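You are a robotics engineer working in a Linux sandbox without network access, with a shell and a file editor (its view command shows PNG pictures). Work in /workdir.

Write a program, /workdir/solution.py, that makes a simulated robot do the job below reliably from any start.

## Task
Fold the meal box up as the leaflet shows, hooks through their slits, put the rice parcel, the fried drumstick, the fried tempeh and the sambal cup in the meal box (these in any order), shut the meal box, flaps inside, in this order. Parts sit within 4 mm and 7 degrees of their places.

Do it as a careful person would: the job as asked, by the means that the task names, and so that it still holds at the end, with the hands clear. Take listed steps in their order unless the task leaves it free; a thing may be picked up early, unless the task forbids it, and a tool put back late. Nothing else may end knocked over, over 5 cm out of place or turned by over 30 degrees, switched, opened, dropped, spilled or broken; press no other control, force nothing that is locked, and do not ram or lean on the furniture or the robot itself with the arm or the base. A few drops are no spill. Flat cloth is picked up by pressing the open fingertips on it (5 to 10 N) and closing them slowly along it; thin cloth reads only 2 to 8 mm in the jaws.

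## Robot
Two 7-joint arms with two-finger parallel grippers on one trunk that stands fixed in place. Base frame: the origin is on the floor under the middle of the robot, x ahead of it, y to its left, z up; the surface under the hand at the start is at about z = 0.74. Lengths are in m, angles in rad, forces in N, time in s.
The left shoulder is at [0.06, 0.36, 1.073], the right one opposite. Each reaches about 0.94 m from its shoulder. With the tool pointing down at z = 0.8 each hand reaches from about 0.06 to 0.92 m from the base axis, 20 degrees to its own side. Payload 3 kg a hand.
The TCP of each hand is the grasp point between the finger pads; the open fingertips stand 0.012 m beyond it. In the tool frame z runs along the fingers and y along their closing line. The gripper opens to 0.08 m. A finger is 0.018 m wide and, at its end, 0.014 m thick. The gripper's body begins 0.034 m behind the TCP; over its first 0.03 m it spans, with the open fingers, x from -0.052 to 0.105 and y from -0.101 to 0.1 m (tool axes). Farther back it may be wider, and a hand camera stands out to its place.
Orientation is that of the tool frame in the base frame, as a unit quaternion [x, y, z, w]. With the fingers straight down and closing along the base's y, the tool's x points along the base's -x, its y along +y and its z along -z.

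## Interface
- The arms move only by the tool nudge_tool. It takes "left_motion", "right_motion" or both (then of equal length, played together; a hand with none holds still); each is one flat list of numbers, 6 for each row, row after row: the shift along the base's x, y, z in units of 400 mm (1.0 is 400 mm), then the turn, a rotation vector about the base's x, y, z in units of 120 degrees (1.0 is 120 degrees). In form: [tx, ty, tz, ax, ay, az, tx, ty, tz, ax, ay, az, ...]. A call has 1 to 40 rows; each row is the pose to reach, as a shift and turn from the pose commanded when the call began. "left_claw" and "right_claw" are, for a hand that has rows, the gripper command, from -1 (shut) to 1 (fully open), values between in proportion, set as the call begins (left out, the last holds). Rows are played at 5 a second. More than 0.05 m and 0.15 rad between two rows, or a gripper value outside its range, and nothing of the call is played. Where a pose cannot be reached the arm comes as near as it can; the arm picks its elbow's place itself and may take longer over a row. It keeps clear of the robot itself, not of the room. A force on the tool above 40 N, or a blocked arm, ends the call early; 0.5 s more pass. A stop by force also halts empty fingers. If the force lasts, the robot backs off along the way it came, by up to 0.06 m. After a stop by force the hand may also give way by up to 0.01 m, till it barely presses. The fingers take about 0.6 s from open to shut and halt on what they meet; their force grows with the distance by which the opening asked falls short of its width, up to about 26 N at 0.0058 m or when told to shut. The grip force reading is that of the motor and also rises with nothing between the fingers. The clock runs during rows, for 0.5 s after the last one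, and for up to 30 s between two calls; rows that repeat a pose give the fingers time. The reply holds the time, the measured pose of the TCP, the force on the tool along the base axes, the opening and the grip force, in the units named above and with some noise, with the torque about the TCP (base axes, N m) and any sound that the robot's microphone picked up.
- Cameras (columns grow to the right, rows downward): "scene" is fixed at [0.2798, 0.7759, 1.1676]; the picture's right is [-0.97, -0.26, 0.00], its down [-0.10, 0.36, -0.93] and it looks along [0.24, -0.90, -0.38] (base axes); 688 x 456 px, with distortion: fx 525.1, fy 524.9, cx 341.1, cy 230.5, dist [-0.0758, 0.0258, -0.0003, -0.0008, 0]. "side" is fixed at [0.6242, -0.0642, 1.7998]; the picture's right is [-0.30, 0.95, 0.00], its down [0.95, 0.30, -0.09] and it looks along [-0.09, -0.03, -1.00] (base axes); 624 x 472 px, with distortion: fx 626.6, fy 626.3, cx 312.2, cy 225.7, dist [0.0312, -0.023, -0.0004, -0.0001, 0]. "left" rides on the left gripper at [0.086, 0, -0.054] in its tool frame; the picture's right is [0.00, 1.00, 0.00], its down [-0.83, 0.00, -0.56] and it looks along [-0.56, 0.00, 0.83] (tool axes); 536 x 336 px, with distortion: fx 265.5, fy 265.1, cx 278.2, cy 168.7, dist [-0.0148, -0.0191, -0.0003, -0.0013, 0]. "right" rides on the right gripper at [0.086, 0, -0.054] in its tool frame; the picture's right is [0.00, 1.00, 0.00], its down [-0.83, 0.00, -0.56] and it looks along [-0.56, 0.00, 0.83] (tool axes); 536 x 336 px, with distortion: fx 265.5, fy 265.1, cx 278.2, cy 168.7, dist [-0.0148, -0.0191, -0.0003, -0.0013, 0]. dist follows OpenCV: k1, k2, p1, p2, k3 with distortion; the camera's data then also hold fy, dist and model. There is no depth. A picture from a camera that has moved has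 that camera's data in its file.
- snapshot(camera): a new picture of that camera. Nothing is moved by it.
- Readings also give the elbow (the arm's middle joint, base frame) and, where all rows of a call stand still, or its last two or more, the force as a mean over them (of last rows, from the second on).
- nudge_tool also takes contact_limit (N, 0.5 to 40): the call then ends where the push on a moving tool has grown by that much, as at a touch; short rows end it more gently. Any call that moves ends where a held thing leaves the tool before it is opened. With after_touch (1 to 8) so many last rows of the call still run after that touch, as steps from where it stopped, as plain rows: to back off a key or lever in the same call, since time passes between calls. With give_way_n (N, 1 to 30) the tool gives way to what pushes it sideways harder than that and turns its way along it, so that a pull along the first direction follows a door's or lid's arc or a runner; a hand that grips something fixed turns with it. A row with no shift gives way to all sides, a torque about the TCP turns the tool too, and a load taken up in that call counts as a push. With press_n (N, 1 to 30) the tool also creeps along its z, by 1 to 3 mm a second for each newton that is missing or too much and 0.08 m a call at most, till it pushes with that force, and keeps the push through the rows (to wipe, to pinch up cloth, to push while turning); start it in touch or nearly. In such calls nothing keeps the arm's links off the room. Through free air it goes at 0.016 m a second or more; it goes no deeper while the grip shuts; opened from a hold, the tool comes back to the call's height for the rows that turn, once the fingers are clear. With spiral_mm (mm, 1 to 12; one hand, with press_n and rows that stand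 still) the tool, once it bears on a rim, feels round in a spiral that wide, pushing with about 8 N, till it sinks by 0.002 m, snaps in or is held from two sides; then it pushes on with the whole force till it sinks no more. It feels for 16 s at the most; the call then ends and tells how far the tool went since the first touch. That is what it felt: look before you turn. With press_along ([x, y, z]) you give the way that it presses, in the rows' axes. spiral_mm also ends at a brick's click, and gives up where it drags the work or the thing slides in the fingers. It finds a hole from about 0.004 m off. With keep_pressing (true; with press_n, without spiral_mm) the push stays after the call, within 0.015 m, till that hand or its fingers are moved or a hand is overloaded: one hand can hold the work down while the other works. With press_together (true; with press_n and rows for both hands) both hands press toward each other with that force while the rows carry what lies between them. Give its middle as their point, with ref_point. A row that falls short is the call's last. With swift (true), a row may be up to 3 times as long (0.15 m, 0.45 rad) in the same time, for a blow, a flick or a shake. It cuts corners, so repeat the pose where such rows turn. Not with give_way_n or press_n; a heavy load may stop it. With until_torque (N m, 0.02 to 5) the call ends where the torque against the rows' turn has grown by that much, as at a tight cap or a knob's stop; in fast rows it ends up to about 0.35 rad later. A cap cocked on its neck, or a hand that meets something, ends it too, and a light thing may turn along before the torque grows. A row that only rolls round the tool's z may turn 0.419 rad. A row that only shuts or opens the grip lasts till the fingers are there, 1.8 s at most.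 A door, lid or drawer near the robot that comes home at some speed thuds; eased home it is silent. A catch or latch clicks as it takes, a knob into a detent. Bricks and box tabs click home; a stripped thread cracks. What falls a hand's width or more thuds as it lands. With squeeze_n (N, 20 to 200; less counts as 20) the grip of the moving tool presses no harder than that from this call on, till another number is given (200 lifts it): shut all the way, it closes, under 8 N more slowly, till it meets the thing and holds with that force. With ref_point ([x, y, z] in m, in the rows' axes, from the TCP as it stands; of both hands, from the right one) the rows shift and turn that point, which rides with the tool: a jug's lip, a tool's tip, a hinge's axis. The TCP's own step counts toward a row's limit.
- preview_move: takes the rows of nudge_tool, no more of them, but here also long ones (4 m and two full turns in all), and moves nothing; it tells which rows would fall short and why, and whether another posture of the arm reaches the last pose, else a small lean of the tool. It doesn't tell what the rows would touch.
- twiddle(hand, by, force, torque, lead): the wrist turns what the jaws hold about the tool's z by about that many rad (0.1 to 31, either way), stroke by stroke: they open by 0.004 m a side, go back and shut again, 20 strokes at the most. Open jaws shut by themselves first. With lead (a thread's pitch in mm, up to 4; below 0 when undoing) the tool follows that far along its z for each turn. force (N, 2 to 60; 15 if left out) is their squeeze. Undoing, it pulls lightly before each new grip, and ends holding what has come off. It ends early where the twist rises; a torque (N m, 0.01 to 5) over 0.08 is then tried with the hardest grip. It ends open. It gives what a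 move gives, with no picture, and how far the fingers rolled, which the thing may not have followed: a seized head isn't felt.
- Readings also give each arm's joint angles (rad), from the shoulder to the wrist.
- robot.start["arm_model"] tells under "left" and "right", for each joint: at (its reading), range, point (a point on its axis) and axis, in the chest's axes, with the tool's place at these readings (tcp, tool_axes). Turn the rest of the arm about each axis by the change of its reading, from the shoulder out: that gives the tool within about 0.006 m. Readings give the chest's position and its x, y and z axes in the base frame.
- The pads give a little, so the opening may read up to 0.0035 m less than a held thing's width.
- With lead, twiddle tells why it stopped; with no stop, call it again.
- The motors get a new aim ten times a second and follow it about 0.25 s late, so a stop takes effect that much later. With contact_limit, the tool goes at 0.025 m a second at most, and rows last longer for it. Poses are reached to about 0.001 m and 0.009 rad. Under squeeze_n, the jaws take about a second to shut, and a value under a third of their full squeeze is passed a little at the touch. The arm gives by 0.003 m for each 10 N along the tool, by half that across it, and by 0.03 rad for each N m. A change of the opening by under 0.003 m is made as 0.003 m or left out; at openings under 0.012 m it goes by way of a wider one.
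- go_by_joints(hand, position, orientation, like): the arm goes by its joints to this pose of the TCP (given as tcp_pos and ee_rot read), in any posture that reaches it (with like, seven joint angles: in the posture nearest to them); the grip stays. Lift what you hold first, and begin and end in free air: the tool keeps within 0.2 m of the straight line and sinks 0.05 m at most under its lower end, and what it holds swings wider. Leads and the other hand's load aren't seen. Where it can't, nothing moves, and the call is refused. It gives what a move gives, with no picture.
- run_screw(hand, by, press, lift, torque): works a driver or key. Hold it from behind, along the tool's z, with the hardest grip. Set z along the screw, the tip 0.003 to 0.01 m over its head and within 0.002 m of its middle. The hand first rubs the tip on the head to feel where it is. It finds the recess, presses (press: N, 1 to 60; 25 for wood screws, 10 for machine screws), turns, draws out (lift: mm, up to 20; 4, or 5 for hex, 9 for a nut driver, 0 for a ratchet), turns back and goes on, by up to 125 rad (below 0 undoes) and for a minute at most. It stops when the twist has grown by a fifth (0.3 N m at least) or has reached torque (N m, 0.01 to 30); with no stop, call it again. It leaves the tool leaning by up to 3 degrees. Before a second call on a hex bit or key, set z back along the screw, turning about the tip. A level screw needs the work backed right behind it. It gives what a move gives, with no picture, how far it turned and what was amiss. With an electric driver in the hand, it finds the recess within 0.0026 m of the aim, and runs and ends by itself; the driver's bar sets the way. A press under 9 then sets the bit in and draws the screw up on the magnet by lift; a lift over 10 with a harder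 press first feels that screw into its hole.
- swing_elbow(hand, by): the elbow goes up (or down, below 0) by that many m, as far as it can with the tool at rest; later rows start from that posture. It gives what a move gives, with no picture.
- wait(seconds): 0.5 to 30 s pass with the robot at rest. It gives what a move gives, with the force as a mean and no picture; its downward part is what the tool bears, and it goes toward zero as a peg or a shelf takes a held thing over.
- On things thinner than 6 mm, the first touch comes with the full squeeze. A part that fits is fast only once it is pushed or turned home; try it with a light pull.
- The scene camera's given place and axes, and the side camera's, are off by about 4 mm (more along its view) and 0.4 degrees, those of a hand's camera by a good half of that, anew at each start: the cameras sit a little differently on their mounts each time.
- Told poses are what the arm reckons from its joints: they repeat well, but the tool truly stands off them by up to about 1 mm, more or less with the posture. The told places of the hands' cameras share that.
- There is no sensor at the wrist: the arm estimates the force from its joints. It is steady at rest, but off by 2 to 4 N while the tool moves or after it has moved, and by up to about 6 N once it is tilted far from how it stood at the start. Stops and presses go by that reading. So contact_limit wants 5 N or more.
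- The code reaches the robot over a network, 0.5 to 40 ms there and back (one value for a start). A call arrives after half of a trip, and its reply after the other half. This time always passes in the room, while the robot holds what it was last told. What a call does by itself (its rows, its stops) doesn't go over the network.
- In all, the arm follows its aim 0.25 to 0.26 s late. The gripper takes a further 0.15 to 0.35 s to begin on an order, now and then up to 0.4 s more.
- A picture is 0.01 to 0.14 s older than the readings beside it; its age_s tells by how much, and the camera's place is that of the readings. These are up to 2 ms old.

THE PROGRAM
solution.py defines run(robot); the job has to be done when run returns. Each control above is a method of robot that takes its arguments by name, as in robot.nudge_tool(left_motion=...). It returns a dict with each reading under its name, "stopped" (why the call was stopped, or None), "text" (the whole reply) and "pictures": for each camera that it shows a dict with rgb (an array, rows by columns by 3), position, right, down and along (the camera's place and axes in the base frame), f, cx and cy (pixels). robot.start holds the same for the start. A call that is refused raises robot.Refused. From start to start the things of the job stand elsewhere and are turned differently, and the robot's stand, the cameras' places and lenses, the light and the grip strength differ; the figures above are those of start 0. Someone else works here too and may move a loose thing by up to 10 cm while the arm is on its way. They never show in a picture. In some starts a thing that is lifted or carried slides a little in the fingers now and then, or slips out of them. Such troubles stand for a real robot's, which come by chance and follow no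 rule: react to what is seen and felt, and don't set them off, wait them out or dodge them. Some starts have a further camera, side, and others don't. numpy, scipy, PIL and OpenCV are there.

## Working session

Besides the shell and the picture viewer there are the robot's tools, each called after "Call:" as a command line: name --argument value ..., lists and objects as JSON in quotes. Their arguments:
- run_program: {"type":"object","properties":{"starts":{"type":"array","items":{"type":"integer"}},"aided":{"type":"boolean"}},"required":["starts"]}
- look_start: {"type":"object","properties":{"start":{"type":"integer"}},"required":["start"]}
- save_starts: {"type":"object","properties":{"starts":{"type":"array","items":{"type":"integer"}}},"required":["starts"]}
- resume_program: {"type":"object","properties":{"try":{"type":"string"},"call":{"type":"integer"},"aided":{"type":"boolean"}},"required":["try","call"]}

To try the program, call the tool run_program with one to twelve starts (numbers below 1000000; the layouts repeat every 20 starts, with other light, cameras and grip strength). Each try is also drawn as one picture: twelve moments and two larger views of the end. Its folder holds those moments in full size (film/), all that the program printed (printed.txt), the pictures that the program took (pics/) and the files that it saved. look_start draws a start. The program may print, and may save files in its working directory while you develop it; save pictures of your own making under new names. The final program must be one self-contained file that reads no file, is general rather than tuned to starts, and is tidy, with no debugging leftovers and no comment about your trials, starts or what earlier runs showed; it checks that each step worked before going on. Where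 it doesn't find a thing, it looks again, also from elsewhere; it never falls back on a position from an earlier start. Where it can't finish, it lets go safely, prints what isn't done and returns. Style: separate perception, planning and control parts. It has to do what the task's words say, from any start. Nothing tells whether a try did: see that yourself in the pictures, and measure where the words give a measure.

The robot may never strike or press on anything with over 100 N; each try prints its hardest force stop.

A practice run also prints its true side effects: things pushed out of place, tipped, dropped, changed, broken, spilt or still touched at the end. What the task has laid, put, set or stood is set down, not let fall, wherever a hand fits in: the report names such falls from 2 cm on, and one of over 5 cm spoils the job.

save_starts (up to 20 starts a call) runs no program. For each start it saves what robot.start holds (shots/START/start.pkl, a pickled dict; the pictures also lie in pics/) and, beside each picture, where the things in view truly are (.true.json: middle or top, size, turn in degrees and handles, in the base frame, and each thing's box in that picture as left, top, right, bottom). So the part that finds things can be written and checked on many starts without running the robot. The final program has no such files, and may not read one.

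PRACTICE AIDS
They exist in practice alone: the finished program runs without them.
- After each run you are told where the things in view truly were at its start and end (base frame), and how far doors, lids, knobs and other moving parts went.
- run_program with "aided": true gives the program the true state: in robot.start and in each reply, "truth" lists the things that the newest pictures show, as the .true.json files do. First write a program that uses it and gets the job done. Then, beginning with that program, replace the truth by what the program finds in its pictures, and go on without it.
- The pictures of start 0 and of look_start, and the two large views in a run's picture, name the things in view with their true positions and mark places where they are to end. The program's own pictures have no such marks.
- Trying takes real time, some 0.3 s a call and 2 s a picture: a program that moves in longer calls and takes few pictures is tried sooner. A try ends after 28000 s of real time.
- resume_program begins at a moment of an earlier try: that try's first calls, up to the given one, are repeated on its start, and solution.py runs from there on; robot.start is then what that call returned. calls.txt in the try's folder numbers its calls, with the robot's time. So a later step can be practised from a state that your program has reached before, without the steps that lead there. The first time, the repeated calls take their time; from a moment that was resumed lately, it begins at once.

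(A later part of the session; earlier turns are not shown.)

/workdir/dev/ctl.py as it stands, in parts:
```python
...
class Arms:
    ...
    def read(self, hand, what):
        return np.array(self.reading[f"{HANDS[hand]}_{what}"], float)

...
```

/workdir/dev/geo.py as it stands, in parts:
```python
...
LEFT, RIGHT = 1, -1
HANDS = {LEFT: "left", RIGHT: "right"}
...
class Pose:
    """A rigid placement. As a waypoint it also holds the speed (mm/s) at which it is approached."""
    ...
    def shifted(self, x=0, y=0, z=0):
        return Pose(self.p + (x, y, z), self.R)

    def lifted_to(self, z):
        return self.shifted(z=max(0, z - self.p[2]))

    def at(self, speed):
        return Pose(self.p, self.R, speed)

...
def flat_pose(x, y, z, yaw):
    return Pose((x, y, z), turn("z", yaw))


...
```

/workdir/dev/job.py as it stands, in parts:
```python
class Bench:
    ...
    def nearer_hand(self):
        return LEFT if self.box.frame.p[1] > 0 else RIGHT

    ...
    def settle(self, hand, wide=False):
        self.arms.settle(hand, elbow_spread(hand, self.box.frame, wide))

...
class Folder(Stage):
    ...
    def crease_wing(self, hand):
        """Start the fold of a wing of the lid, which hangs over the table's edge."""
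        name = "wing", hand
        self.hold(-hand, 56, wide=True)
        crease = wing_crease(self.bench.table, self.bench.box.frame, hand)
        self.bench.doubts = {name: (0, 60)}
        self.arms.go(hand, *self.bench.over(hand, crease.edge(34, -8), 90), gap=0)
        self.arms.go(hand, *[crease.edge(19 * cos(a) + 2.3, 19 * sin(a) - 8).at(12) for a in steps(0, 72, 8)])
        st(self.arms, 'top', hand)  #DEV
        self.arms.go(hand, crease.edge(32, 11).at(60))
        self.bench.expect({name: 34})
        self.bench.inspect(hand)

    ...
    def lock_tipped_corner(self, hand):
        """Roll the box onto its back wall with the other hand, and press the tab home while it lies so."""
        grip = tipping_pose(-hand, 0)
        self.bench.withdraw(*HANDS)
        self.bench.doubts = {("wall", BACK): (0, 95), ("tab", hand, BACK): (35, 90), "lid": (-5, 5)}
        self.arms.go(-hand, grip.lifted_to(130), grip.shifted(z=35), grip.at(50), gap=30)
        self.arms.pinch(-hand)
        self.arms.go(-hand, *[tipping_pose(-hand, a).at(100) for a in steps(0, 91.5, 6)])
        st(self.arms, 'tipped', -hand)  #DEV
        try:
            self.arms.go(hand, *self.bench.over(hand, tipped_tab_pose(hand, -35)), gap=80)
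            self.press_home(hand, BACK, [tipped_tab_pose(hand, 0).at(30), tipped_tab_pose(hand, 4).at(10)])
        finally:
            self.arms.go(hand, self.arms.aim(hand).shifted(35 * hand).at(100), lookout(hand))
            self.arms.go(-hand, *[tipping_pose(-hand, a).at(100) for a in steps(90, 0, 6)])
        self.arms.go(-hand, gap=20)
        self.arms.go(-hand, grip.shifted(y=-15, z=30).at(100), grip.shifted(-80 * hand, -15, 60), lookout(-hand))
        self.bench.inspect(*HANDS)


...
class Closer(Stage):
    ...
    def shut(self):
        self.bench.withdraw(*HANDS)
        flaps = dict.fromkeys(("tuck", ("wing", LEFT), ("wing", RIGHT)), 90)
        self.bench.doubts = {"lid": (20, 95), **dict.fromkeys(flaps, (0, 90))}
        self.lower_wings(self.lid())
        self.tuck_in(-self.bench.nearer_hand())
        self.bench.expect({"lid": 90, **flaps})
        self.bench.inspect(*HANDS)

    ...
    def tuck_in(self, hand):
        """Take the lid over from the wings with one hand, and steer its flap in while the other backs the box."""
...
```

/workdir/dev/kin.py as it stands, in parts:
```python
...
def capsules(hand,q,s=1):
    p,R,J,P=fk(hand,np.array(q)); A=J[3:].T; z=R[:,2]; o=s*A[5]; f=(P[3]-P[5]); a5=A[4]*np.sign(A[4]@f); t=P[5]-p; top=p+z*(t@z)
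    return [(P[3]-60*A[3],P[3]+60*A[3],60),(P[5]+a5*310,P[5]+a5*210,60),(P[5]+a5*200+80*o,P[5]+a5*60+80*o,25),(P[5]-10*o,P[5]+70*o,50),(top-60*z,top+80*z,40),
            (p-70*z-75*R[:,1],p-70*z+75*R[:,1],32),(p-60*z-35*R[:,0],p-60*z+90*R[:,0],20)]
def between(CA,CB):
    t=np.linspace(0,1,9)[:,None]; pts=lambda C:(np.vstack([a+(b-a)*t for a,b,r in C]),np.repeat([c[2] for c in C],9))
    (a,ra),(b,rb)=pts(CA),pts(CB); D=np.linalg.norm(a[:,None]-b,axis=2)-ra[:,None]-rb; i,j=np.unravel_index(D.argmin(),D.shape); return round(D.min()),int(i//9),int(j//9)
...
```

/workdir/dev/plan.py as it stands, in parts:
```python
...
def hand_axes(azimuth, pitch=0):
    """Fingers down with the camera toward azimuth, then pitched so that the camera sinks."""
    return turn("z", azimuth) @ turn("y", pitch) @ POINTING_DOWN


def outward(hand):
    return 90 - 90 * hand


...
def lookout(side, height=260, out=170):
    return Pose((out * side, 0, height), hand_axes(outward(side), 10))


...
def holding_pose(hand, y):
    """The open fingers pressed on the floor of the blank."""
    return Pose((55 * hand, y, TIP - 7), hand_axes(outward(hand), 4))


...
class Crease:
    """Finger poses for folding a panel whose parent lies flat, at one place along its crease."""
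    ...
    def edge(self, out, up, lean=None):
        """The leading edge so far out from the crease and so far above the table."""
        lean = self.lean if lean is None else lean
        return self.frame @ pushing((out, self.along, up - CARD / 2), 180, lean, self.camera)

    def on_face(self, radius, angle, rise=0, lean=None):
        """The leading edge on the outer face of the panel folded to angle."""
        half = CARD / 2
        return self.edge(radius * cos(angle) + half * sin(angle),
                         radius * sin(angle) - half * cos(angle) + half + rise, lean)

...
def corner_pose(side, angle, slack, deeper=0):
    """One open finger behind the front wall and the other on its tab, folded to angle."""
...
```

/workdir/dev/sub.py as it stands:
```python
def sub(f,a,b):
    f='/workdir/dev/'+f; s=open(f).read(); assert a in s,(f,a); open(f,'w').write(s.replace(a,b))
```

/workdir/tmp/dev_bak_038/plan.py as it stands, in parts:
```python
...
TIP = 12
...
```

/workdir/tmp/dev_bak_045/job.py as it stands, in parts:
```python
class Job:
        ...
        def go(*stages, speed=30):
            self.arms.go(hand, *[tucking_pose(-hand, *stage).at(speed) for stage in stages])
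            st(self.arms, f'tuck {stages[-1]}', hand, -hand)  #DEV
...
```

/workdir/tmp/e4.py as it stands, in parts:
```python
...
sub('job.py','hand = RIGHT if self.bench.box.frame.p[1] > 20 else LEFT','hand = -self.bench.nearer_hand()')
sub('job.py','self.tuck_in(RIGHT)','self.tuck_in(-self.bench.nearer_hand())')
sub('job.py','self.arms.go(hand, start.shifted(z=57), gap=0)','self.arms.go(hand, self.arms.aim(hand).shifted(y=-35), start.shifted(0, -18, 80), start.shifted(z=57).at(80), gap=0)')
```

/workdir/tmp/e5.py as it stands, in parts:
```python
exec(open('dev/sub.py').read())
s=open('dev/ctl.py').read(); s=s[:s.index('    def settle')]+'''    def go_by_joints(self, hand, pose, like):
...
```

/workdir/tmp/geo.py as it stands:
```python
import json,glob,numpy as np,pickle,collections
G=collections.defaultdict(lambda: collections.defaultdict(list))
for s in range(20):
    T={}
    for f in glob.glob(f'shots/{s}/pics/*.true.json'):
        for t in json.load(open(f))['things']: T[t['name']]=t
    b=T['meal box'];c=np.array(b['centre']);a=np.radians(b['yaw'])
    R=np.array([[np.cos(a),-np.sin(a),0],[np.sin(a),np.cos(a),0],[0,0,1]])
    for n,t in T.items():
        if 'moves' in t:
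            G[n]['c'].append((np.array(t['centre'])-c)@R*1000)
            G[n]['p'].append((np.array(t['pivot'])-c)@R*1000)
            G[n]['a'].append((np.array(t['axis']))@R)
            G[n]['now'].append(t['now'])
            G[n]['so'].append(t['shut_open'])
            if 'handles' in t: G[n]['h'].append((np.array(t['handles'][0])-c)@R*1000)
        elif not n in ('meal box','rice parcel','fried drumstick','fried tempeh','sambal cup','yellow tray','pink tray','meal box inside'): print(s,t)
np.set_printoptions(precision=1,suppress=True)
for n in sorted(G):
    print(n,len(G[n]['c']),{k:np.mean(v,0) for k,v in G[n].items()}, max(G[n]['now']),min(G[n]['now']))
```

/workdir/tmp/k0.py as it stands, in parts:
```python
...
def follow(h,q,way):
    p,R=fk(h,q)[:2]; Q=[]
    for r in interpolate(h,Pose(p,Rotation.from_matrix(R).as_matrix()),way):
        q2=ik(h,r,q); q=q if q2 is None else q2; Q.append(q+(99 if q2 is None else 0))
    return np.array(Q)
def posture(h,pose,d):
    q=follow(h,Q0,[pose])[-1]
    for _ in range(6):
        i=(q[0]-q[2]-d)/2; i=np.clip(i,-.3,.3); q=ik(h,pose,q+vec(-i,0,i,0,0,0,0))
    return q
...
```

```bash
cd /workdir && cat dev/dbg.py dev/mk.py dev/ksim.py dev/kin.py dev/K dev/S dev/L; cat tmp/k0.py tmp/k4.py
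```

```text
np.set_printoptions(precision=1, suppress=True, linewidth=200)
LOG=open('log.txt','w')
def log(*a):
    print(*a,file=LOG); LOG.flush()
SH={'meal box':'box','left wall':'LW','right wall':'RW','front wall':'FW','back wall':'BW','lid':'LID','tuck flap':'TF','left lid wing':'LWG','right lid wing':'RWG'}
for a in('front','back'):
    for b in('left','right'):
        SH[f'{a} {b} corner tab']=(a[0]+b[0]).upper()+'T'; SH[f'{a} {b} hook']=(a[0]+b[0]).upper()+'H'
def truth(r): return {SH.get(t['name'].replace('meal box ',''),t['name']):t for t in r.get('truth',[])}
SEEN={}
JL=open('joints.txt','w')
def pz(P): return (P.p.tolist(),P.R.tolist())
def trace_text(A):
    TR.update(truth(A.reading))
    print(A.reading['time'],*[A.reading[n+k] for n in HANDS.values() for k in('_joint angles','_elbow')],file=JL); JL.flush()
    for l in A.reading['text'].split('\n'):
        if (not l.startswith(('time','left','right','chest')) or ':' not in l or ' hand ' in l) and 'stops so far' not in l: log('   !!',l[:150])
def st(A,tag,*hs):
    T=truth(A.reading); b=T.get('box')
    new={k:T[k]['now'] for k in sorted(T) if abs(T[k].get('now',0)-SEEN.get(k,0))>0.7}
    log(tag,A.reading['time'],*[f"{HANDS[h][0]}{A.pose(h).p-A.aim(h).p} F{(A.read(h,'contact_force')@A.frame.R).round()}" for h in hs],
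        f"| {A.frame.inverse().apply(1000*vec(*b['centre'])).round()} {wrap(b['yaw']-A.frame.yaw):.0f} t{b['tilt']}" if b else '',' '.join(f"{k}={v:g}" for k,v in new.items()))
    SEEN.update(new)
def js(A): log([(A.reading[n+'_joint angles'],A.reading[n+'_elbow']) for n in HANDS.values()])
LR={1:'R',-1:'L'}; FB={-1:'F',1:'B'}
TN={'lid':'LID','tuck':'TF'}
for s_ in(1,-1):
    TN['side',s_]=LR[s_]+'W'; TN['wing',s_]=LR[s_]+'WG'; TN['wall',s_]=FB[s_]+'W'
    for e_ in(1,-1): TN['tab',s_,e_]=FB[e_]+LR[s_]+'T'; TN['hook',s_,e_]=FB[e_]+LR[s_]+'H'
LOOKS=open('looks.txt','w'); VIEWS=[]; TR={}
def trace_edge(s): log('edge',[(int(MAP_X[i]),round(float(s[i]),2)) for i in np.flatnonzero((s>.3)&(s==ndimage.maximum_filter1d(s,9)))])
def trace_view(J,hand,reply,parts):
    TR.update(truth(J.arms.reading)); TR.update(truth(reply)); p=reply['pictures'][HANDS[hand]]
    VIEWS.append(dict(hand=hand,t=J.arms.reading['time'],pos=list(map(float,p['position'])),arms={h:(pz(J.arms.measured(h)),J.arms.gap(h)) for h in HANDS}))
def true_frame():
    b=TR['box']; yaw=b['yaw']
    ax=[heading(TR[k]['axis'])-o for k,o in(('LW',90),('RW',-90),('FW',180),('BW',0),('LID',0)) if k in TR]
    ax=[a for a in ax if abs(wrap(a-yaw))<1]
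    if ax: yaw+=wrap(ax[0]-yaw)*0.8
    return flat_pose(b['centre'][0]*1000,b['centre'][1]*1000,740,yaw)
def bz(b): return b and (b.frame.p.tolist(),float(b.frame.yaw),{k:float(v) for k,v in b.angles.items()})
def trace_look(J,views,box,scans):
    rec=dict(views=VIEWS[-len(views):],prior=bz(J.box),box=bz(box),scans=scans,mounts={h:pz(m) for h,m in J.mounts.items()})
    s=f"LOOK{len(VIEWS)} {VIEWS[-1]['t']} {''.join(HANDS[v.hand][0] for v in views)}"
    if box: s+=f" {box.frame.p[:2]} {box.frame.yaw:.1f} a{agreement(views,box):.2f}"
    if 'box' in TR:
        F=true_frame(); rec['true']=bz(Box(F,{k:TR.get(n,{}).get('now',0) for k,n in TN.items()}))
        if box:
            s+=f" err{F.inverse().apply(box.frame.p)[:2]} {wrap(box.frame.yaw-F.yaw):.1f} "
            s+=' '.join(f"{n}={box.angles[k]:.0f}/{TR[n]['now']:.0f}" for k,n in TN.items() if n in TR and (k in(scans or()) or abs(box.angles[k]-TR[n]['now'])>max(3,300/PANELS[k].length)))
    elif box: s+=' '+' '.join(f"{TN[k]}={box.angles[k]:.0f}" for k in scans or())
    log(s); print(repr(rec),file=LOOKS); LOOKS.flush()
def true_food(food):
    t=TR.get(food.name)
    return t and flat_pose(*(1000*vec(*t['centre'][:2])),1000*t['foot_top_z'][0],t['yaw']+90*(food is TEMPEH)+180*(food is DRUMSTICK))
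def ferr(food,p):
    T=true_food(food); return f"err{T.inverse().apply(p.p)} {wrap(p.yaw-T.yaw,food.period):.0f}" if T else f"{p.p} {p.yaw:.0f}"
def trace_food(F,poses):
    P=sorted(poses,key=lambda p:-F.merit(p)-.2*F.on_tray(p))
    log(f'  food{len(VIEWS)}',F.food.name[-6:],*([ferr(F.food,P[0])] if P else []),*[f"{F.merit(p):.2f}{'t'*F.on_tray(p)}" for p in P[:2]])
def trace_held(P,F,hand,nominal,seen):
    log('  held nominal',ferr(F.food,nominal),f'{F.merit(nominal):.2f} seen',ferr(F.food,seen),f'{F.merit(seen):.2f} tilt',TR.get(F.food.name,{}).get('tilt'),f'gap {P.arms.gap(hand):.1f}')
def trace_stock(P):
    log('  stock',*[f"{f.name[-6:]} {p.p[:2].round()} {p.yaw:.0f} {ferr(f,P.bench.box.frame@p) if TR else ''} t{TR.get(f.name,{}).get('tilt')};" for f,p in P.packed.items()])
TASKS=open('tasks.txt','w'); ALL=[]
def stages():
    S=[getattr(getattr(t.act,'func',t.act),'__self__',None) for t in ALL]
    return [s for s in S if isinstance(s,Folder)][0],[s for s in S if isinstance(s,Packer)][0]
def trace_task(task,B,attempt):
    A=B.arms; F,P=stages(); log(f"== {ALL.index(task)} {task.aim} {'RETRY '*(attempt>0 and ALL.index(task)!=1)}{A.reading['time']}")
    print(repr(dict(n=ALL.index(task),t=A.reading['time'],cmd={h:pz(p) for h,p in A.commanded.items()},box=bz(B.box),mounts={h:pz(m) for h,m in B.mounts.items()},holder=B.holder,
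        edge=B.table and int(B.table.edge),place=F.place and pz(F.place),rise={h:float(r) for h,r in F.rise.items()},packed={f.name:pz(p) for f,p in P.packed.items()})),file=TASKS); TASKS.flush()
RESUME=None; LAST=99
def trace_start(B,tasks):
    ALL.extend(tasks)
    if not RESUME: return tasks[:LAST]
    R=RESUME; F,P=stages(); mk=lambda t:Pose(t[0],np.array(t[1])); b=R['box']
    B.arms.commanded={h:mk(t) for h,t in R['cmd'].items()}; B.believe(Box(flat_pose(*b[0],b[1]),b[2])); B.mounts.update({h:mk(m) for h,m in R['mounts'].items()}); B.holder=R['holder']
    B.table=Table.__new__(Table); B.table.edge=R['edge']; B.table.room=np.full((400,800),99.); F.place=mk(R['place']); F.rise=R['rise']
    P.packed.update({f:mk(R['packed'][f.name]) for f in SPOTS if f.name in R['packed']})
    return tasks[R['n']:LAST]
def trace_end(B):
    for c in('scene','side'):
        with suppress(B.robot.Refused): TR.update(truth(B.robot.snapshot(camera=c)))
    log('END',B.arms.reading['time'],' '.join(f"{n}={TR[n]['now']:g}" for n in TN.values() if n in TR))
#!/usr/bin/env python3
"""mk.py files... : concatenates into solution.py, adds which_start(robot) for experiments"""
import sys,glob,json,re
F={}
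for f in glob.glob('/workdir/shots/*/pics/000_scene.json'):
    F[int(f.split('/')[-3])]=json.load(open(f))['position']
src=''.join(open('/workdir/dev/'+f).read()+'\n' for f in 'geo.py see.py plan.py ctl.py job.py dbg.py'.split()+[a for a in sys.argv[1:] if a.endswith('.py')])
for f in sys.argv[1:]:
    if '=' in f: src+=f+'\n'
    if '@' in f:   # run@task : restores the state at the task's first attempt, prints the call to resume at
        r,n=f.split('@'); d=glob.glob(f'/workdir/runs/{r}*')[0] if '_' not in r else '/workdir/runs/'+r
        S=[s for s in map(eval,open(d+'/tasks.txt')) if s['n']==int(n)][0]; src+=f'\nRESUME={S!r}\n'
        print('resume',d,[l for l in open(d+'/calls.txt') if l[0].isdigit() and 'snapshot' not in l and float(l.split()[1])<=S['t']+.06][-1])
if 'which_start' in src:
    src+=f"\n_FP={F}\ndef which_start(robot):\n    p=robot.start['pictures']['scene']['position']\n    return min(_FP,key=lambda k:np.linalg.norm(p-_FP[k]))\n"
compile(src,'solution.py','exec')
open('/workdir/solution.py','w').write(src)
import symtable,builtins
top=symtable.symtable(src,'solution.py','exec'); known={s.get_name() for s in top.get_symbols() if s.is_assigned() or s.is_imported() or s.is_namespace()}|set(dir(builtins))
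def walk(t):
    for s in t.get_symbols():
        if s.is_global() and s.is_referenced() and s.get_name() not in known: print('UNDEFINED',s.get_name(),'in',t.get_name())
    for c in t.get_children(): walk(c)
walk(top)
"""ksim.py [-v] [-b] layouts... : the whole flow with ideal vision and min-norm IK; reports kinematic trouble"""
import sys,os,json,numpy as np,collections
sys.path[:0]=['/workdir','/workdir/dev']; os.chdir('/workdir/tmp')
import solution as S, kin
from solution import Pose,vec,Rotation,HANDS,flat_pose,cv2,ndimage
from scipy.spatial import ConvexHull
LAY=json.load(open('/workdir/dev/layouts.json'))
def slab(rows): return np.array([(x,y,12-h) for h,x0,x1,y0,y1 in rows for x in(x0,x1) for y in(y0,y1)],float)
BODY={k:ConvexHull(v).equations for k,v in dict(palm=slab([(45.5,-16,16,-95,95),(52,-19.5,19.5,-98,98),(60,-21,21,-101,101),(100,-29,29,-101,101),(115,-31,31,-85,85)]),
  bulge=slab([(57.5,-52.5,0,-16,16),(92,-52.5,0,-16,16)]),cam=slab([(59,84,94,-13,13),(76,70,107,-13,13),(92,78,100,-13,13)]),rod=slab([(66,78,86,-7,7),(80,10,86,-7,7),(100,10,30,-7,7)])).items()}
def fill(o):
    return np.array([(x,y,.75) for x in S.steps(o[:,0].min(),o[:,0].max(),7) for y in S.steps(o[:,1].min(),o[:,1].max(),7) if cv2.pointPolygonTest(o.astype('f4'),(x,y),True)>-.5])
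PTS=[fill(p.outline) for p in S.PANELS.values()]; PN=np.concatenate([[i]*len(p) for i,p in enumerate(PTS)]); PTS=np.vstack(PTS)
class Fake:
    class Refused(Exception): pass
    def __init__(s):
        s.q={1:vec(0.197,-0.182,0.101,2.361,0.023,0.96,0.283),-1:vec(0.117,-0.415,0.131,2.52,0.061,1.033,0.206)}
        s.P={h:Pose(*kin.fk(h,s.q[h])[:2]) for h in HANDS}; s.gap={1:80,-1:80}; s.t=0; s.task=0; s.W={}; s.C={h:kin.capsules(h,s.q[h]) for h in HANDS}; s.B=None
        for p in s.P.values(): p.R=Rotation.from_matrix(p.R).as_matrix()
    def r(s):
        o=dict(time=round(s.t,1),text='time: 0\nheard: click',stopped=None)
        for h,n in HANDS.items(): o.update({n+'_tcp_pos':s.P[h].p/1000,n+'_ee_rot':Rotation.from_matrix(s.P[h].R).as_quat(),n+'_finger_gap':s.gap[h]/1000,n+'_joint angles':s.q[h].round(3).tolist(),n+'_elbow':[0,0,0],n+'_contact_force':[0,0,0],n+'_grasp_force':0})
        return o
    def note(s,k,v,info=''):
        if v<s.W.get((s.task,k),(9e9,))[0]: s.W[s.task,k]=v,f'{info} t{s.t:.0f}'
    def wait(s,seconds): s.t+=seconds; return s.r()
    def go_by_joints(s,hand,like,position,orientation):
        h=1 if hand=='left' else -1; s.P[h]=Pose(1000*vec(*position),Rotation.from_quat(orientation).as_matrix()); q=kin.ik(h,s.P[h],like); s.q[h]=s.q[h] if q is None else q; s.C[h]=kin.capsules(h,s.q[h]); s.t+=2; return s.r()
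    def nudge_tool(s,**a):
        rows={h:np.reshape(a[n+'_motion'],(-1,6)) for h,n in HANDS.items() if n+'_motion' in a}; P0=dict(s.P)
        for h in rows: s.gap[h]=40*(a.get(HANDS[h]+'_claw',s.gap[h]/40-1)+1)
        for i in range(len(next(iter(rows.values())))):
            s.t+=.2
            for h,r in rows.items():
                n=HANDS[h][0]; was=s.P[h]; P=s.P[h]=Pose(P0[h].p+400*r[i,:3],Rotation.from_rotvec(r[i,3:]*np.radians(120)).as_matrix()@P0[h].R)
                q=kin.ik(h,P,s.q[h])
                if q is None: s.note(n+'reach',-1,P.p.round()); continue
                d=np.abs(q-s.q[h]); s.note(n+'jump',.65-d.max(),f'q{d.argmax()+1}'); s.q[h]=q
                m=np.minimum(q-kin.LIM[:,0],kin.LIM[:,1]-q); s.note(n+'lim',m.min()-.12,f'q{m.argmin()+1}={q[m.argmin()]:.2f}')
                s.C[h]=kin.capsules(h,q); el=(s.C[h][0][0]+s.C[h][0][1])/2; s.note(n+'elbow',np.hypot(*el[:2])-170,el.round())
                if '-b' in sys.argv and s.B and P.p[2]<740+230:
                    W=s.B.box.place(PN,PTS); L=P.inverse().apply(W); at=s.B.box.frame.inverse().apply(P.p).round()
                    D={k:(L@E[:,:3].T+E[:,3]).max(1) for k,E in BODY.items()}
                    if np.linalg.norm(P.p-was.p)>22: D['fing']=np.max([np.abs(L[:,0])-10,np.abs(np.abs(L[:,1])-s.gap[h]/2-10)-10,np.abs(L[:,2]+11)-23],0)-3
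                    for k in(2,3,4):
                        p0,p1,rr=s.C[h][k]; t=np.clip((W-p0)@(p1-p0)/np.sum((p1-p0)**2),0,1); D[f'link{k+3}']=np.linalg.norm(W-p0-t[:,None]*(p1-p0),axis=1)-rr
                    for k,d in D.items(): s.note(n+k,d.min()-.5,f'{S.TN.get(list(S.PANELS)[PN[d.argmin()]])}{at}')
            d=kin.between(s.C[1],s.C[-1]); s.note('arms',d[0]-(8 if d[1]==d[2]>=5 else 25),d)
        s.t+=.5; return s.r()
def simulate(k,shift=(0,0,0)):
    L=LAY[str(k)]; f=Fake(); xy=lambda n:1000*vec(*L[n]['centre'][:2]); S.ALL.clear()
    T=Table0.__new__(Table0); T.edge=int(50*round((L['edge']-345)/50)+340); taken=np.zeros((400,800),np.uint8); taken[S.MAP_X>T.edge+315]=1
    for a,b,w in((S.RICE,S.CUP,65),(S.DRUMSTICK,S.TEMPEH,70)):
        c=flat_pose(*(.6*xy(a.name)+.4*xy(b.name)),0,S.heading(xy(b.name)-xy(a.name))).apply([(*p,0) for p in S.rectangle(-100,100,-w,w)])
        cv2.fillConvexPoly(taken,((c[:,1::-1]-(-800,200))/2).astype(np.int32),1)
    T.room=2*(ndimage.distance_transform_edt(1-taken)-ndimage.distance_transform_edt(taken)); S.Table=lambda v:T
    first=[flat_pose(*xy('meal box'),740,L['meal box']['yaw'])]
    S.locate_box=lambda v,b,*a,**k:S.Box(first.pop(),b.angles) if first else b
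    S.folding_place=lambda t:(lambda p:flat_pose(*(p.p+(*shift[:2],0)),p.yaw+shift[2]))(fp0(t))
    class Finder:
        def __init__(s,view,food): s.food=food
        def find(s,allowed): t=L[s.food.name]; return {flat_pose(*xy(s.food.name),744,t['yaw']+90*(s.food is S.TEMPEH)+180*(s.food is S.DRUMSTICK)):1} if allowed.sum()>9000 else {}
    S.FoodFinder=Finder; where={}
    def tt(task,B,attempt): f.task=S.ALL.index(task); f.B=B; where[f.task]=B.box.frame.p[:2].round(),attempt+1
    S.trace_task=tt; S.run(f)
    print(f'L{k} e{T.edge} at {where.get(2,[0])[0]} slides {where.get(1,(0,0))[1]} t{f.t:.0f}')
    for t in sorted({t for t,_ in f.W}):
        bad=[f'{k} {v:.2f} {i}' for (tk,k),(v,i) in f.W.items() if tk==t and v<0]
        if bad and (not ONLY or t in ONLY): print('   ',t,'; '.join(bad))
    return f
Table0,fp0=S.Table,S.folding_place; ONLY=[int(x) for a in sys.argv if a[:2]=='T=' for x in a[2:].split(',')]
for n in('trace_look','trace_view','trace_stock','trace_end','st','log','ferr'): setattr(S,n,lambda *a:None)
S.print=lambda *a,**k: None if k or 'is folded' in a[0] else print(*a)
S.Bench.view=lambda s,h:collections.namedtuple('V','hand')(h); S.fit_box=lambda v,b,*a,**k:b; S.agreement=lambda v,b:1
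ce=S.Folder.catch_edge; S.Folder.catch_edge=lambda s,h,c:(s.arms.go(h,c.edge(c.length+4,3).at(100),c.edge(c.length-2,1).at(8)),c.length)[1]
S.Folder.loosen_wall=lambda s,h,c:(s.feel_card(h,c),s.prise(h,c,42),s.arms.go(h,c.edge(64,36).at(100)))
S.Packer.holds=lambda *a:True; S.Arms.pinch=lambda s,h:s.go(h,gap=0)
if __name__=='__main__':
    sh=[eval(a[2:]) for a in sys.argv if a[:2]=='S='] or [(0,0,0)]
    for k in [int(a) for a in sys.argv[1:] if a.isdigit()] or range(20):
        for s_ in sh: simulate(k,s_)
import pickle,numpy as np
from scipy.spatial.transform import Rotation
AM=pickle.load(open('/workdir/shots/0/start.pkl','rb'))['arm_model']
def fk(hand,q):
    m=AM['left' if hand==1 else 'right']; R=np.eye(3); t=np.zeros(3); P=[];Ax=[]
    for p,a,d in zip(np.array(m['point']),np.array(m['axis']),q-np.array(m['at'])):
        P.append(R@p+t); Ax.append(R@a); r=Rotation.from_rotvec(a*d).as_matrix(); t=R@(p-r@p)+t; R=R@r
    tcp=R@m['tcp']+t; J=np.array([np.r_[np.cross(a,tcp-p),a] for p,a in zip(P,Ax)]).T
    return (tcp+(0,0,1.0731))*1000,R@np.array(m['tool_axes']).T,J,(np.array(P)+(0,0,1.0731))*1000
LIM=np.array(AM['left']['range'])
def ik(hand,pose,q,fix=None,n=60):
    q=np.array(q,float)
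    for _ in range(n):
        p,R,J,P=fk(hand,q); e=np.r_[(pose.p-p)/1000,Rotation.from_matrix(pose.R@R.T).as_rotvec()]
        if np.abs(e).max()<1e-4: return q
        if fix is not None: J[:,fix]=0
        d=J.T@np.linalg.solve(J@J.T+1e-4*np.eye(6),e); q+=d*min(1,.3/np.abs(d).max())
    return None
def capsules(hand,q,s=1):
    p,R,J,P=fk(hand,np.array(q)); A=J[3:].T; z=R[:,2]; o=s*A[5]; f=(P[3]-P[5]); a5=A[4]*np.sign(A[4]@f); t=P[5]-p; top=p+z*(t@z)
    return [(P[3]-60*A[3],P[3]+60*A[3],60),(P[5]+a5*310,P[5]+a5*210,60),(P[5]+a5*200+80*o,P[5]+a5*60+80*o,25),(P[5]-10*o,P[5]+70*o,50),(top-60*z,top+80*z,40),
            (p-70*z-75*R[:,1],p-70*z+75*R[:,1],32),(p-60*z-35*R[:,0],p-60*z+90*R[:,0],20)]
def between(CA,CB):
    t=np.linspace(0,1,9)[:,None]; pts=lambda C:(np.vstack([a+(b-a)*t for a,b,r in C]),np.repeat([c[2] for c in C],9))
    (a,ra),(b,rb)=pts(CA),pts(CB); D=np.linalg.norm(a[:,None]-b,axis=2)-ra[:,None]-rb; i,j=np.unravel_index(D.argmin(),D.shape); return round(D.min()),int(i//9),int(j//9)
def joints(r):
    import re,ast
    return [(float(l.split()[0]),[ast.literal_eval(x) for x in re.findall(r'\[.*?\]',l)]) for l in open(f'/workdir/runs/{r}/joints.txt')]
#!/bin/bash
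cd /workdir; (python3 dev/ksim.py "$@" 0 1 2 3 4 5 6 7 8 9 > tmp/o1 2>&1 &  python3 dev/ksim.py "$@" 10 11 12 13 14 15 16 17 18 19 > tmp/o2 2>&1; wait); cat tmp/o1 tmp/o2 | awk '/^L/{h=$0;next} {if(h)print h; h=""; print}'
#!/usr/bin/env python3
"""S [n] : short summary of the last n runs"""
import sys,glob,re,os,time
print(time.strftime('%H:%M'))
for d in sorted(glob.glob('/workdir/runs/*'))[-int((sys.argv+[1])[1]):]:
    print('#',d.split('/')[-1]); task=''; worst=[]; amin=(9,0)
    if not os.path.exists(d+'/log.txt'): continue
    for l in open(d+'/log.txt'):
        l=l.rstrip()
        if l.startswith('=='): task=l.split()[1]
        if re.search('RETRY|SETBACK|SHORT|^END|^goal|!! (?!heard: click|stopped)|refused',l): print('  ',task,l[:130])
        m=re.match(r'LOOK(\d+).* a(-?[\d.]+)( err\[(.*?)\] (\S+))?',l)
        if m and int(task)>2:
            amin=min(amin,(float(m[2]),m[1]))
            if m[3]: worst.append((max(*[abs(float(x)) for x in m[4].split()],1.5*abs(float(m[5]))),m[1]))
    print('   worst',[(round(a,1),b) for a,b in sorted(worst)[:-5:-1]],'amin',amin)
#!/bin/bash
date; for d in $(ls -d /workdir/runs/* | tail -${1:-1}); do echo == $d; cat $d/log.txt; done
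import sys; sys.path.insert(0,'/workdir/dev')
from kin import *
exec(''.join(open('/workdir/dev/'+f).read()+'\n' for f in 'geo.py see.py plan.py'.split()))
np.set_printoptions(precision=2,suppress=True,linewidth=200)
Q0=vec(0.2,-0.2,0.3,2.4,0,0.96,0.28)
def follow(h,q,way):
    p,R=fk(h,q)[:2]; Q=[]
    for r in interpolate(h,Pose(p,Rotation.from_matrix(R).as_matrix()),way):
        q2=ik(h,r,q); q=q if q2 is None else q2; Q.append(q+(99 if q2 is None else 0))
    return np.array(Q)
def posture(h,pose,d):
    q=follow(h,Q0,[pose])[-1]
    for _ in range(6):
        i=(q[0]-q[2]-d)/2; i=np.clip(i,-.3,.3); q=ik(h,pose,q+vec(-i,0,i,0,0,0,0))
    return q
def margin(Q): m=np.minimum(Q-LIM[:,0],LIM[:,1]-Q).min(0); return round(float(m.min()),2),int(m.argmin())+1
exec(open('tmp/k0.py').read())
def ops(h):
    s=Crease(('side',h),0); fw=Crease(('wall',-1),40*h,0,1); fw2=Crease(('wall',-1),87.3*h,-10,1); w=Crease(('wing',h),165,15); t=Crease(('tab',h,1),88)
    return {'side':(40,[s.edge(53,40),s.edge(60,2),s.on_face(46,90),s.on_face(46,135),s.on_face(46,168)]),
      'hookF':(0,[Crease(('hook',h,-1),-76,18).edge(*a) for a in((6,40),(4,5))]),'hookB':(0,[Crease(('hook',h,1),76,18).edge(*a) for a in((6,40),(4,5))]),
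      'wing':(56,[w.edge(34,90),w.edge(34,-8),w.edge(8,10)]),
      'fwall':(56,[Pose((120*h,-110,130),hand_axes(90)),fw.edge(53,40),fw.edge(60,2),fw.edge(40,37),fw2.edge(63,7),fw2.edge(3,47)]),
      'corner':(56,[corner_pose(h,0,0).lifted_to(110)]+[corner_pose(h,a,0) for a in(0,45,90)])}
DS=(.6,0,-.6,-1.2,-1.8)
for X,Y in((470,-150),(540,-150),(470,-70),(470,0),(560,0),(470,70),(470,150),(540,150)):
    F=flat_pose(X,Y,740,90); P={(h,d):posture(h,F@lookout(h,200),d) for h in HANDS for d in DS}
    for h in HANDS:
        o=f'{X} {Y:4d} {HANDS[h][0]}'; H={(y,d):capsules(-h,follow(-h,P[-h,d],[F@holding_pose(-h,y).shifted(z=z) for z in(100,8)])[-1]) for y in(0,40,56) for d in DS}
        for n,(y,way) in ops(h).items():
            W=[capsules(h,q) for q in follow(h,P[h,0],[F@p for p in way])[2:]]
            o+=f' |{n}'+''.join(f'{min(between(w,H[y,d])[0]+20*(between(w,H[y,d])[1:]==(6,6)) for w in W):4d}' for d in DS)
        print(o)
```

```bash
cd /workdir && nproc && python3 dev/mk.py && time dev/K 2>&1 | cut -c1-220
```

```text
2
L2 e440 at [545. -15.] slides 2 t635
    13 arms -1.00 (24, 4, 3) t326
L6 e340 at [ 460. -120.] slides 2 t654
    2 rlim -0.11 q4=3.03 t96
    4 arms -31.00 (-6, 4, 3) t141
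    7 rlim -0.13 q4=3.04 t196
    8 rlim -0.03 q4=2.95 t210
    13 arms -8.00 (17, 4, 3) t324
    15 rjump -0.09 q5 t447
    18 rlim -0.02 q4=2.94 t576
    21 arms -38.00 (-13, 4, 2) t640
L10 e440 at [555. -95.] slides 1 t599
    4 arms -22.00 (3, 4, 3) t116
    13 arms -10.00 (15, 4, 3) t301
    21 arms -25.00 (0, 4, 2) t588
L11 e340 at [ 470. -140.] slides 2 t654
    2 arms -7.00 (18, 4, 5) t74; rlim -0.09 q4=3.00 t103
    3 arms -8.00 (17, 3, 3) t123
    4 arms -31.00 (-6, 4, 3) t148
    7 rlim -0.13 q4=3.05 t204
    8 rlim -0.02 q4=2.93 t217
    13 arms -11.00 (14, 4, 3) t331
    14 rlim -0.13 q1=2.87 t400
    18 rlim -0.02 q4=2.94 t578
    21 arms -39.00 (-14, 4, 2) t640
L12 e440 at [535.  55.] slides 1 t593
    13 rlim -1.44 q6=-1.90 t320; relbow -62.28 [  80.  -72. 1227.] t315; rreach -1.00 [527. -32. 814.] t316
    14 rlim -1.39 q7=3.34 t341
    15 rlim -1.80 q7=3.76 t401; rreach -1.00 [540.  40. 980.] t393
    16 rreach -1.00 [550.  55. 962.] t412; rlim -1.67 q7=3.63 t412
    17 rlim -1.35 q7=3.30 t463
    18 rlim -1.94 q7=3.89 t532; rreach -1.00 [531.  52. 980.] t533
    19 rreach -1.00 [550.  55. 925.] t534; arms -1.00 (24, 5, 3) t542; rjump -0.04 q7 t535; rlim -1.86 q7=3.81 t543; relbow -122.66 [  32.  -35. 1062.] t542
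    20 rlim -0.59 q6=-1.04 t549
    21 rlim -0.59 q6=-1.05 t590; arms -39.00 (-14, 3, 3) t582
L13 e390 at [ 515. -135.] slides 2 t634
    4 arms -22.00 (3, 4, 3) t141
    13 arms -13.00 (12, 4, 3) t322
    21 arms -43.00 (-18, 4, 2) t622
L14 e390 at [505. -35.] slides 2 t628
    13 arms -1.00 (24, 4, 3) t321
    21 arms -4.00 (21, 4, 2) t616
L15 e440 at [ 510. -160.] slides 2 t635
    1 relbow -22.44 [ -76. -126. 1256.] t62
    3 arms -11.00 (14, 3, 3) t119
    4 arms -52.00 (-27, 4, 3) t143
    7 rlim -0.04 q4=2.95 t199
    13 arms -13.00 (12, 4, 3) t327
    19 lelbow -7.34 [ 136.   89. 1238.] t582
    21 arms -50.00 (-25, 4, 2) t621
L16 e390 at [ 510. -100.] slides 1 t600
    4 arms -21.00 (4, 4, 3) t105
    13 arms -9.00 (16, 4, 3) t290
    21 arms -31.00 (-6, 4, 2) t589
L19 e390 at [520. -35.] slides 2 t643
    13 arms -3.00 (22, 4, 3) t339
    21 arms -3.00 (22, 4, 2) t631
real	0m52.152s
user	1m39.578s
sys	0m0.757s
```

```bash
cd /workdir && cat dev/sub.py && python3 - <<'E'
exec(open('dev/sub.py').read())
sub('plan.py','Pose((55 * hand, y, TIP - 7), hand_axes(outward(hand), 4))','Pose((47 * hand, y, TIP - 5.6), hand_axes(outward(hand), 16))')
sub('job.py','crease.edge(34, -8), 90)','crease.edge(34, -8), 40)')
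sub('job.py','self.tuck_in(-self.bench.nearer_hand())','self.tuck_in(RIGHT)')
sub('job.py','''        self.arms.go(-hand, grip.lifted_to(130), grip.shifted(z=35), grip.at(50), gap=30)''','''        self.bench.settle(-hand, wide=True)
        self.arms.go(-hand, grip.lifted_to(130), grip.shifted(z=35), grip.at(50), gap=30)''')
E
python3 dev/mk.py && time dev/K 2>&1 | cut -c1-220
```

```text
def sub(f,a,b):
    f='/workdir/dev/'+f; s=open(f).read(); assert a in s,(f,a); open(f,'w').write(s.replace(a,b))
L6 e340 at [ 460. -120.] slides 2 t656
    2 rlim -0.11 q4=3.03 t96
    3 arms -48.00 (-23, 4, 3) t118
    4 arms -3.00 (22, 4, 3) t141
    7 rlim -0.12 q4=3.04 t203
    8 rlim -0.03 q4=2.95 t216
    11 arms -17.00 (8, 4, 3) t270
    13 arms -2.00 (23, 3, 3) t305
    14 rlim -0.17 q1=2.92 t399
    15 rjump -0.02 q5 t449
    18 rlim -0.02 q4=2.94 t578
L10 e440 at [555. -95.] slides 1 t608
    3 arms -11.00 (14, 3, 3) t93
    21 lreach -1.00 [626. -70. 791.] t592
L11 e340 at [ 470. -140.] slides 2 t658
    2 arms -7.00 (18, 4, 5) t74; rlim -0.09 q4=3.00 t103
    3 arms -48.00 (-23, 4, 3) t126
    7 rlim -0.13 q4=3.04 t210
    8 rlim -0.01 q4=2.93 t223
    11 arms -19.00 (6, 4, 3) t277
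    13 arms -3.00 (22, 3, 3) t312
    14 rlim -0.12 q1=2.87 t408
    18 rlim -0.02 q4=2.94 t582
L13 e390 at [ 515. -135.] slides 2 t648
    3 arms -34.00 (-9, 4, 3) t120
    4 arms -8.00 (17, 4, 3) t143
    11 arms -2.00 (23, 4, 3) t272
L14 e390 at [505. -35.] slides 2 t636
    3 arms -4.00 (21, 3, 3) t113
L15 e440 at [ 510. -160.] slides 2 t642
    1 relbow -22.44 [ -76. -126. 1256.] t62
    3 arms -44.00 (-19, 4, 3) t119
    4 arms -22.00 (3, 4, 3) t141
    7 rlim -0.03 q4=2.95 t201
    11 arms -9.00 (16, 4, 3) t270
    19 lelbow -7.28 [ 136.   89. 1238.] t589
    21 lreach -1.00 [626. -98. 801.] t626
L16 e390 at [ 510. -100.] slides 1 t605
    3 arms -25.00 (0, 4, 3) t83
real	0m49.549s
user	1m35.961s
sys	0m0.691s
```

```bash
cd /workdir && cat > tmp/k5.py <<'E'
exec(open('tmp/k0.py').read())
def ops(h):
    s=Crease(('side',h),0); fw=Crease(('wall',-1),40*h,0,1); fw2=Crease(('wall',-1),87.3*h,-10,1); w=Crease(('wing',h),165,15); t=Crease(('tab',h,1),88)
    return {'side':(40,[s.edge(53,40),s.on_face(46,135),s.on_face(46,168)]),
      'corner':(56,[corner_pose(h,0,0).lifted_to(110)]+[corner_pose(h,a,0) for a in(0,45,90)])}
h=int(sys.argv[1])
SP=(-1.2,-.6,0,.6,1.2,1.8)
for X,Y in((460,-125),(510,-160),(555,-95),(505,-35),(470,0),(535,55),(470,120)):
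    F=flat_pose(X,Y,740,90); P={(k,d):posture(k,F@lookout(k,200),-d) for k in HANDS for d in SP}
    print(X,Y,'worker',HANDS[h],'cols: holder spread',SP)
    H={(pt,y,d):capsules(-h,follow(-h,P[-h,d],[F@Pose((-x*h,y,12+z),hand_axes(outward(-h),pt)) for z in(100,0)])[-1]) for y in(40,56) for d in SP for x,pt in((55,4),(47,16))}
    for ws in SP[:4]:
        o=f'  ws{ws:5.1f}'
        for n,(y,way) in ops(h).items():
            Q=follow(h,P[h,ws],[F@p for p in way]); W=[capsules(h,q) for q in (Q[-2:] if n=='side' else Q[3::2])]
            for pt in(4,16):
                o+=f' |{n}{pt}'+''.join(f'{min(between(w,H[pt,y,d])[0]+30*(between(w,H[pt,y,d])[1:]==(6,6)) for w in W):4d}' for d in SP)
        print(o)
E
(python3 tmp/k5.py 1 > tmp/o1 & python3 tmp/k5.py -1 > tmp/o2; wait); cat tmp/o1 tmp/o2
```

```text
460 -125 worker left cols: holder spread (-1.2, -0.6, 0, 0.6, 1.2, 1.8)
  ws -1.2 |side4 -12  34  48  48  48 -37 |side16 -23 -21 -13   3  52  52 |corner4  37  37  37  37  37   5 |corner16   0   1   5  24  42  42
  ws -0.6 |side4   3  48  48  48  48 -23 |side16 -23 -21 -13  14  52  52 |corner4  37  37  37  37  37   5 |corner16   0   1   5  24  42  42
  ws  0.0 |side4  17  48  48  48  48 -10 |side16 -23 -21 -13  14  52  52 |corner4  37  37  37  37  37   5 |corner16   0   1   5  24  42  42
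  ws  0.6 |side4  33  48  48  48  48  -4 |side16 -23 -21 -13  14  52  52 |corner4  37  37  37  37  37   5 |corner16   0   1   5  24  42  42
510 -160 worker left cols: holder spread (-1.2, -0.6, 0, 0.6, 1.2, 1.8)
  ws -1.2 |side4 -19   4  48  48  48  48 |side16 -19 -12  -3  10  52  52 |corner4  32  37  37  37  37  37 |corner16   4   9  20  42  42  42
  ws -0.6 |side4  -6  18  48  48  48  48 |side16 -19 -12   3  35  52  52 |corner4  32  37  37  37  37  37 |corner16   4   9  20  42  42  42
  ws  0.0 |side4   7  48  48  48  48  48 |side16 -19 -12   3  36  52  52 |corner4  32  37  37  37  37  37 |corner16   4   9  20  42  42  42
  ws  0.6 |side4  18  48  48  48  48  48 |side16 -19 -12   3  36  52  52 |corner4  32  37  37  37  37  37 |corner16   4   9  20  42  42  42
555 -95 worker left cols: holder spread (-1.2, -0.6, 0, 0.6, 1.2, 1.8)
  ws -1.2 |side4 -12  10  48  48  48  48 |side16 -14  -8   7  52  52  52 |corner4  37  37  37  37  37  37 |corner16  30  41  42  42  42  42
  ws -0.6 |side4   2  48  48  48  48  48 |side16  -1   6  21  52  52  52 |corner4  37  37  37  37  37  37 |corner16  30  41  42  42  42  42
  ws  0.0 |side4  16  48  48  48  48  48 |side16   8  19  52  52  52  52 |corner4  37  37  37  37  37  37 |corner16  30  41  42  42  42  42
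  ws  0.6 |side4  48  48  48  48  48  48 |side16   8  30  52  52  52  52 |corner4  37  37  37  37  37  37 |corner16  30  41  42  42  42  42
505 -35 worker left cols: holder spread (-1.2, -0.6, 0, 0.6, 1.2, 1.8)
  ws -1.2 |side4   6  48  48  48  48  48 |side16 -16  -7  15  52  52  52 |corner4  37  37  37  37  37  37 |corner16  36  42  42  42  42  42
  ws -0.6 |side4  48  48  48  48  48  48 |side16  -1   9  52  52  52  52 |corner4  37  37  37  37  37  37 |corner16  36  42  42  42  42  42
  ws  0.0 |side4  48  48  48  48  48  48 |side16  14  35  52  52  52  52 |corner4  37  37  37  37  37  37 |corner16  36  42  42  42  42  42
  ws  0.6 |side4  48  48  48  48  48  48 |side16  16  52  52  52  52  52 |corner4  37  37  37  37  37  37 |corner16  36  42  42  42  42  42
470 0 worker left cols: holder spread (-1.2, -0.6, 0, 0.6, 1.2, 1.8)
  ws -1.2 |side4  18  48  48  48  48  48 |side16 -17  -5  36  52  52  52 |corner4  37  37  37  37  37  37 |corner16  39  42  42  42  42  42
  ws -0.6 |side4  48  48  48  48  48  48 |side16   0  12  52  52  52  52 |corner4  37  37  37  37  37  37 |corner16  39  42  42  42  42  42
  ws  0.0 |side4  48  48  48  48  48  48 |side16  17  52  52  52  52  52 |corner4  37  37  37  37  37  37 |corner16  39  42  42  42  42  42
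  ws  0.6 |side4  48  48  48  48  48  48 |side16  20  52  52  52  52  52 |corner4  37  37  37  37  37  37 |corner16  39  42  42  42  42  42
535 55 worker left cols: holder spread (-1.2, -0.6, 0, 0.6, 1.2, 1.8)
  ws -1.2 |side4   8  48  48  48  48  48 |side16  -7  13  52  52  52  52 |corner4  37  37  37  37  37  37 |corner16  42  42  42  42  42  42
  ws -0.6 |side4  48  48  48  48  48  48 |side16   8  52  52  52  52  52 |corner4  37  37  37  37  37  37 |corner16  42  42  42  42  42  42
  ws  0.0 |side4  48  48  48  48  48  48 |side16  36  52  52  52  52  52 |corner4  37  37  37  37  37  37 |corner16  42  42  42  42  42  42
  ws  0.6 |side4  48  48  48  48  48  48 |side16  52  52  52  52  52  52 |corner4  37  37  37  37  37  37 |corner16  42  42  42  42  42  42
470 120 worker left cols: holder spread (-1.2, -0.6, 0, 0.6, 1.2, 1.8)
  ws -1.2 |side4  48  48  48  48  48  48 |side16   3  52  52  52  52  52 |corner4  37  37  37  37  37  37 |corner16  42  42  42  42  42  42
  ws -0.6 |side4  48  48  48  48  48  48 |side16  21  52  52  52  52  52 |corner4  37  37  37  37  37  37 |corner16  42  42  42  42  42  42
  ws  0.0 |side4  48  48  48  48  48  48 |side16  52  52  52  52  52  52 |corner4  37  37  37  37  37  37 |corner16  42  42  42  42  42  42
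  ws  0.6 |side4  48  48  48  48  48  48 |side16  52  52  52  52  52  52 |corner4  37  37  37  37  37  37 |corner16  42  42  42  42  42  42
460 -125 worker right cols: holder spread (-1.2, -0.6, 0, 0.6, 1.2, 1.8)
  ws -1.2 |side4 -18 -18 -18 -18 -18 -18 |side16  -1  11  11  11  11  11 |corner4  20  20  20  20  20  20 |corner16  42  42  42  42  42  42
  ws -0.6 |side4   8   8   8   8   8   8 |side16  16  52  52  52  52  52 |corner4  25  25  25  25  25  25 |corner16  42  42  42  42  42  42
  ws  0.0 |side4  48  48  48  48  48  48 |side16  52  52  52  52  52  52 |corner4  34  34  34  34  34  34 |corner16  42  42  42  42  42  42
  ws  0.6 |side4  48  48  48  48  48  48 |side16  52  52  52  52  52  52 |corner4  37  37  37  37  37  37 |corner16  42  42  42  42  42  42
510 -160 worker right cols: holder spread (-1.2, -0.6, 0, 0.6, 1.2, 1.8)
  ws -1.2 |side4 -29 -29 -29 -29 -29 -29 |side16   1   1   1   1   1   1 |corner4  19  19  19  19  19  19 |corner16  42  42  42  42  42  42
  ws -0.6 |side4  -7  -7  -7  -7  -7  -7 |side16  15  52  52  52  52  52 |corner4  20  20  20  20  20  20 |corner16  42  42  42  42  42  42
  ws  0.0 |side4  16  16  16  16  16  16 |side16  52  52  52  52  52  52 |corner4  24  24  24  24  24  24 |corner16  42  42  42  42  42  42
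  ws  0.6 |side4  48  48  48  48  48  48 |side16  52  52  52  52  52  52 |corner4  33  33  33  33  33  33 |corner16  42  42  42  42  42  42
555 -95 worker right cols: holder spread (-1.2, -0.6, 0, 0.6, 1.2, 1.8)
  ws -1.2 |side4 -12 -12 -12 -12 -12 -12 |side16  -5  11  17  17  17  17 |corner4  19  19  19  19  19  19 |corner16  42  42  42  42  42  42
  ws -0.6 |side4   3   7   7   7   7   7 |side16   8  52  52  52  52  52 |corner4  21  21  21  21  21  21 |corner16  42  42  42  42  42  42
  ws  0.0 |side4  48  48  48  48  48  48 |side16  52  52  52  52  52  52 |corner4  27  27  27  27  27  27 |corner16  42  42  42  42  42  42
  ws  0.6 |side4  48  48  48  48  48  48 |side16  52  52  52  52  52  52 |corner4  36  36  36  36  36  36 |corner16  42  42  42  42  42  42
505 -35 worker right cols: holder spread (-1.2, -0.6, 0, 0.6, 1.2, 1.8)
  ws -1.2 |side4  -1   8   8   8   8   8 |side16 -13   4  52  52  52  52 |corner4  22  22  22  22  22  22 |corner16  42  42  42  42  42  42
  ws -0.6 |side4  17  48  48  48  48  48 |side16   5  52  52  52  52  52 |corner4  29  29  29  29  29  29 |corner16  42  42  42  42  42  42
  ws  0.0 |side4  48  48  48  48  48  48 |side16  52  52  52  52  52  52 |corner4  37  37  37  37  37  37 |corner16  42  42  42  42  42  42
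  ws  0.6 |side4  48  48  48  48  48  48 |side16  52  52  52  52  52  52 |corner4  37  37  37  37  37  37 |corner16  42  42  42  42  42  42
470 0 worker right cols: holder spread (-1.2, -0.6, 0, 0.6, 1.2, 1.8)
  ws -1.2 |side4   6  33  33  33  33  33 |side16 -20  -6  19  52  52  52 |corner4  27  27  27  27  27  27 |corner16  42  42  42  42  42  42
  ws -0.6 |side4  48  48  48  48  48  48 |side16   2  15  52  52  52  52 |corner4  36  36  36  36  36  36 |corner16  42  42  42  42  42  42
  ws  0.0 |side4  48  48  48  48  48  48 |side16  36  52  52  52  52  52 |corner4  37  37  37  37  37  37 |corner16  42  42  42  42  42  42
  ws  0.6 |side4  48  48  48  48  48  48 |side16  52  52  52  52  52  52 |corner4  37  37  37  37  37  37 |corner16  42  42  42  42  42  42
535 55 worker right cols: holder spread (-1.2, -0.6, 0, 0.6, 1.2, 1.8)
  ws -1.2 |side4  -9   9  48  48  48  48 |side16 -19  -7  12  52  52  52 |corner4  28  28  28  28  28  28 |corner16  42  42  42  42  42  42
  ws -0.6 |side4   9  48  48  48  48  48 |side16   0  11  52  52  52  52 |corner4  36  36  36  36  36  36 |corner16  42  42  42  42  42  42
  ws  0.0 |side4  48  48  48  48  48  48 |side16  19  52  52  52  52  52 |corner4  37  37  37  37  37  37 |corner16  42  42  42  42  42  42
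  ws  0.6 |side4  48  48  48  48  48  48 |side16  52  52  52  52  52  52 |corner4  37  37  37  37  37  37 |corner16  42  42  42  42  42  42
470 120 worker right cols: holder spread (-1.2, -0.6, 0, 0.6, 1.2, 1.8)
  ws -1.2 |side4  -7  17  48  48  48  48 |side16 -16 -14  -9  10  52  52 |corner4  37  37  37  37  37  34 |corner16  31  34  40  42  42  42
  ws -0.6 |side4  12  48  48  48  48  48 |side16   3   4  10  52  52  52 |corner4  37  37  37  37  37  37 |corner16  37  39  42  42  42  42
  ws  0.0 |side4  48  48  48  48  48  48 |side16  20  35  52  52  52  52 |corner4  37  37  37  37  37  37 |corner16  42  42  42  42  42  42
  ws  0.6 |side4  48  48  48  48  48  48 |side16  52  52  52  52  52  52 |corner4  37  37  37  37  37  37 |corner16  42  42  42  42  42  42
```

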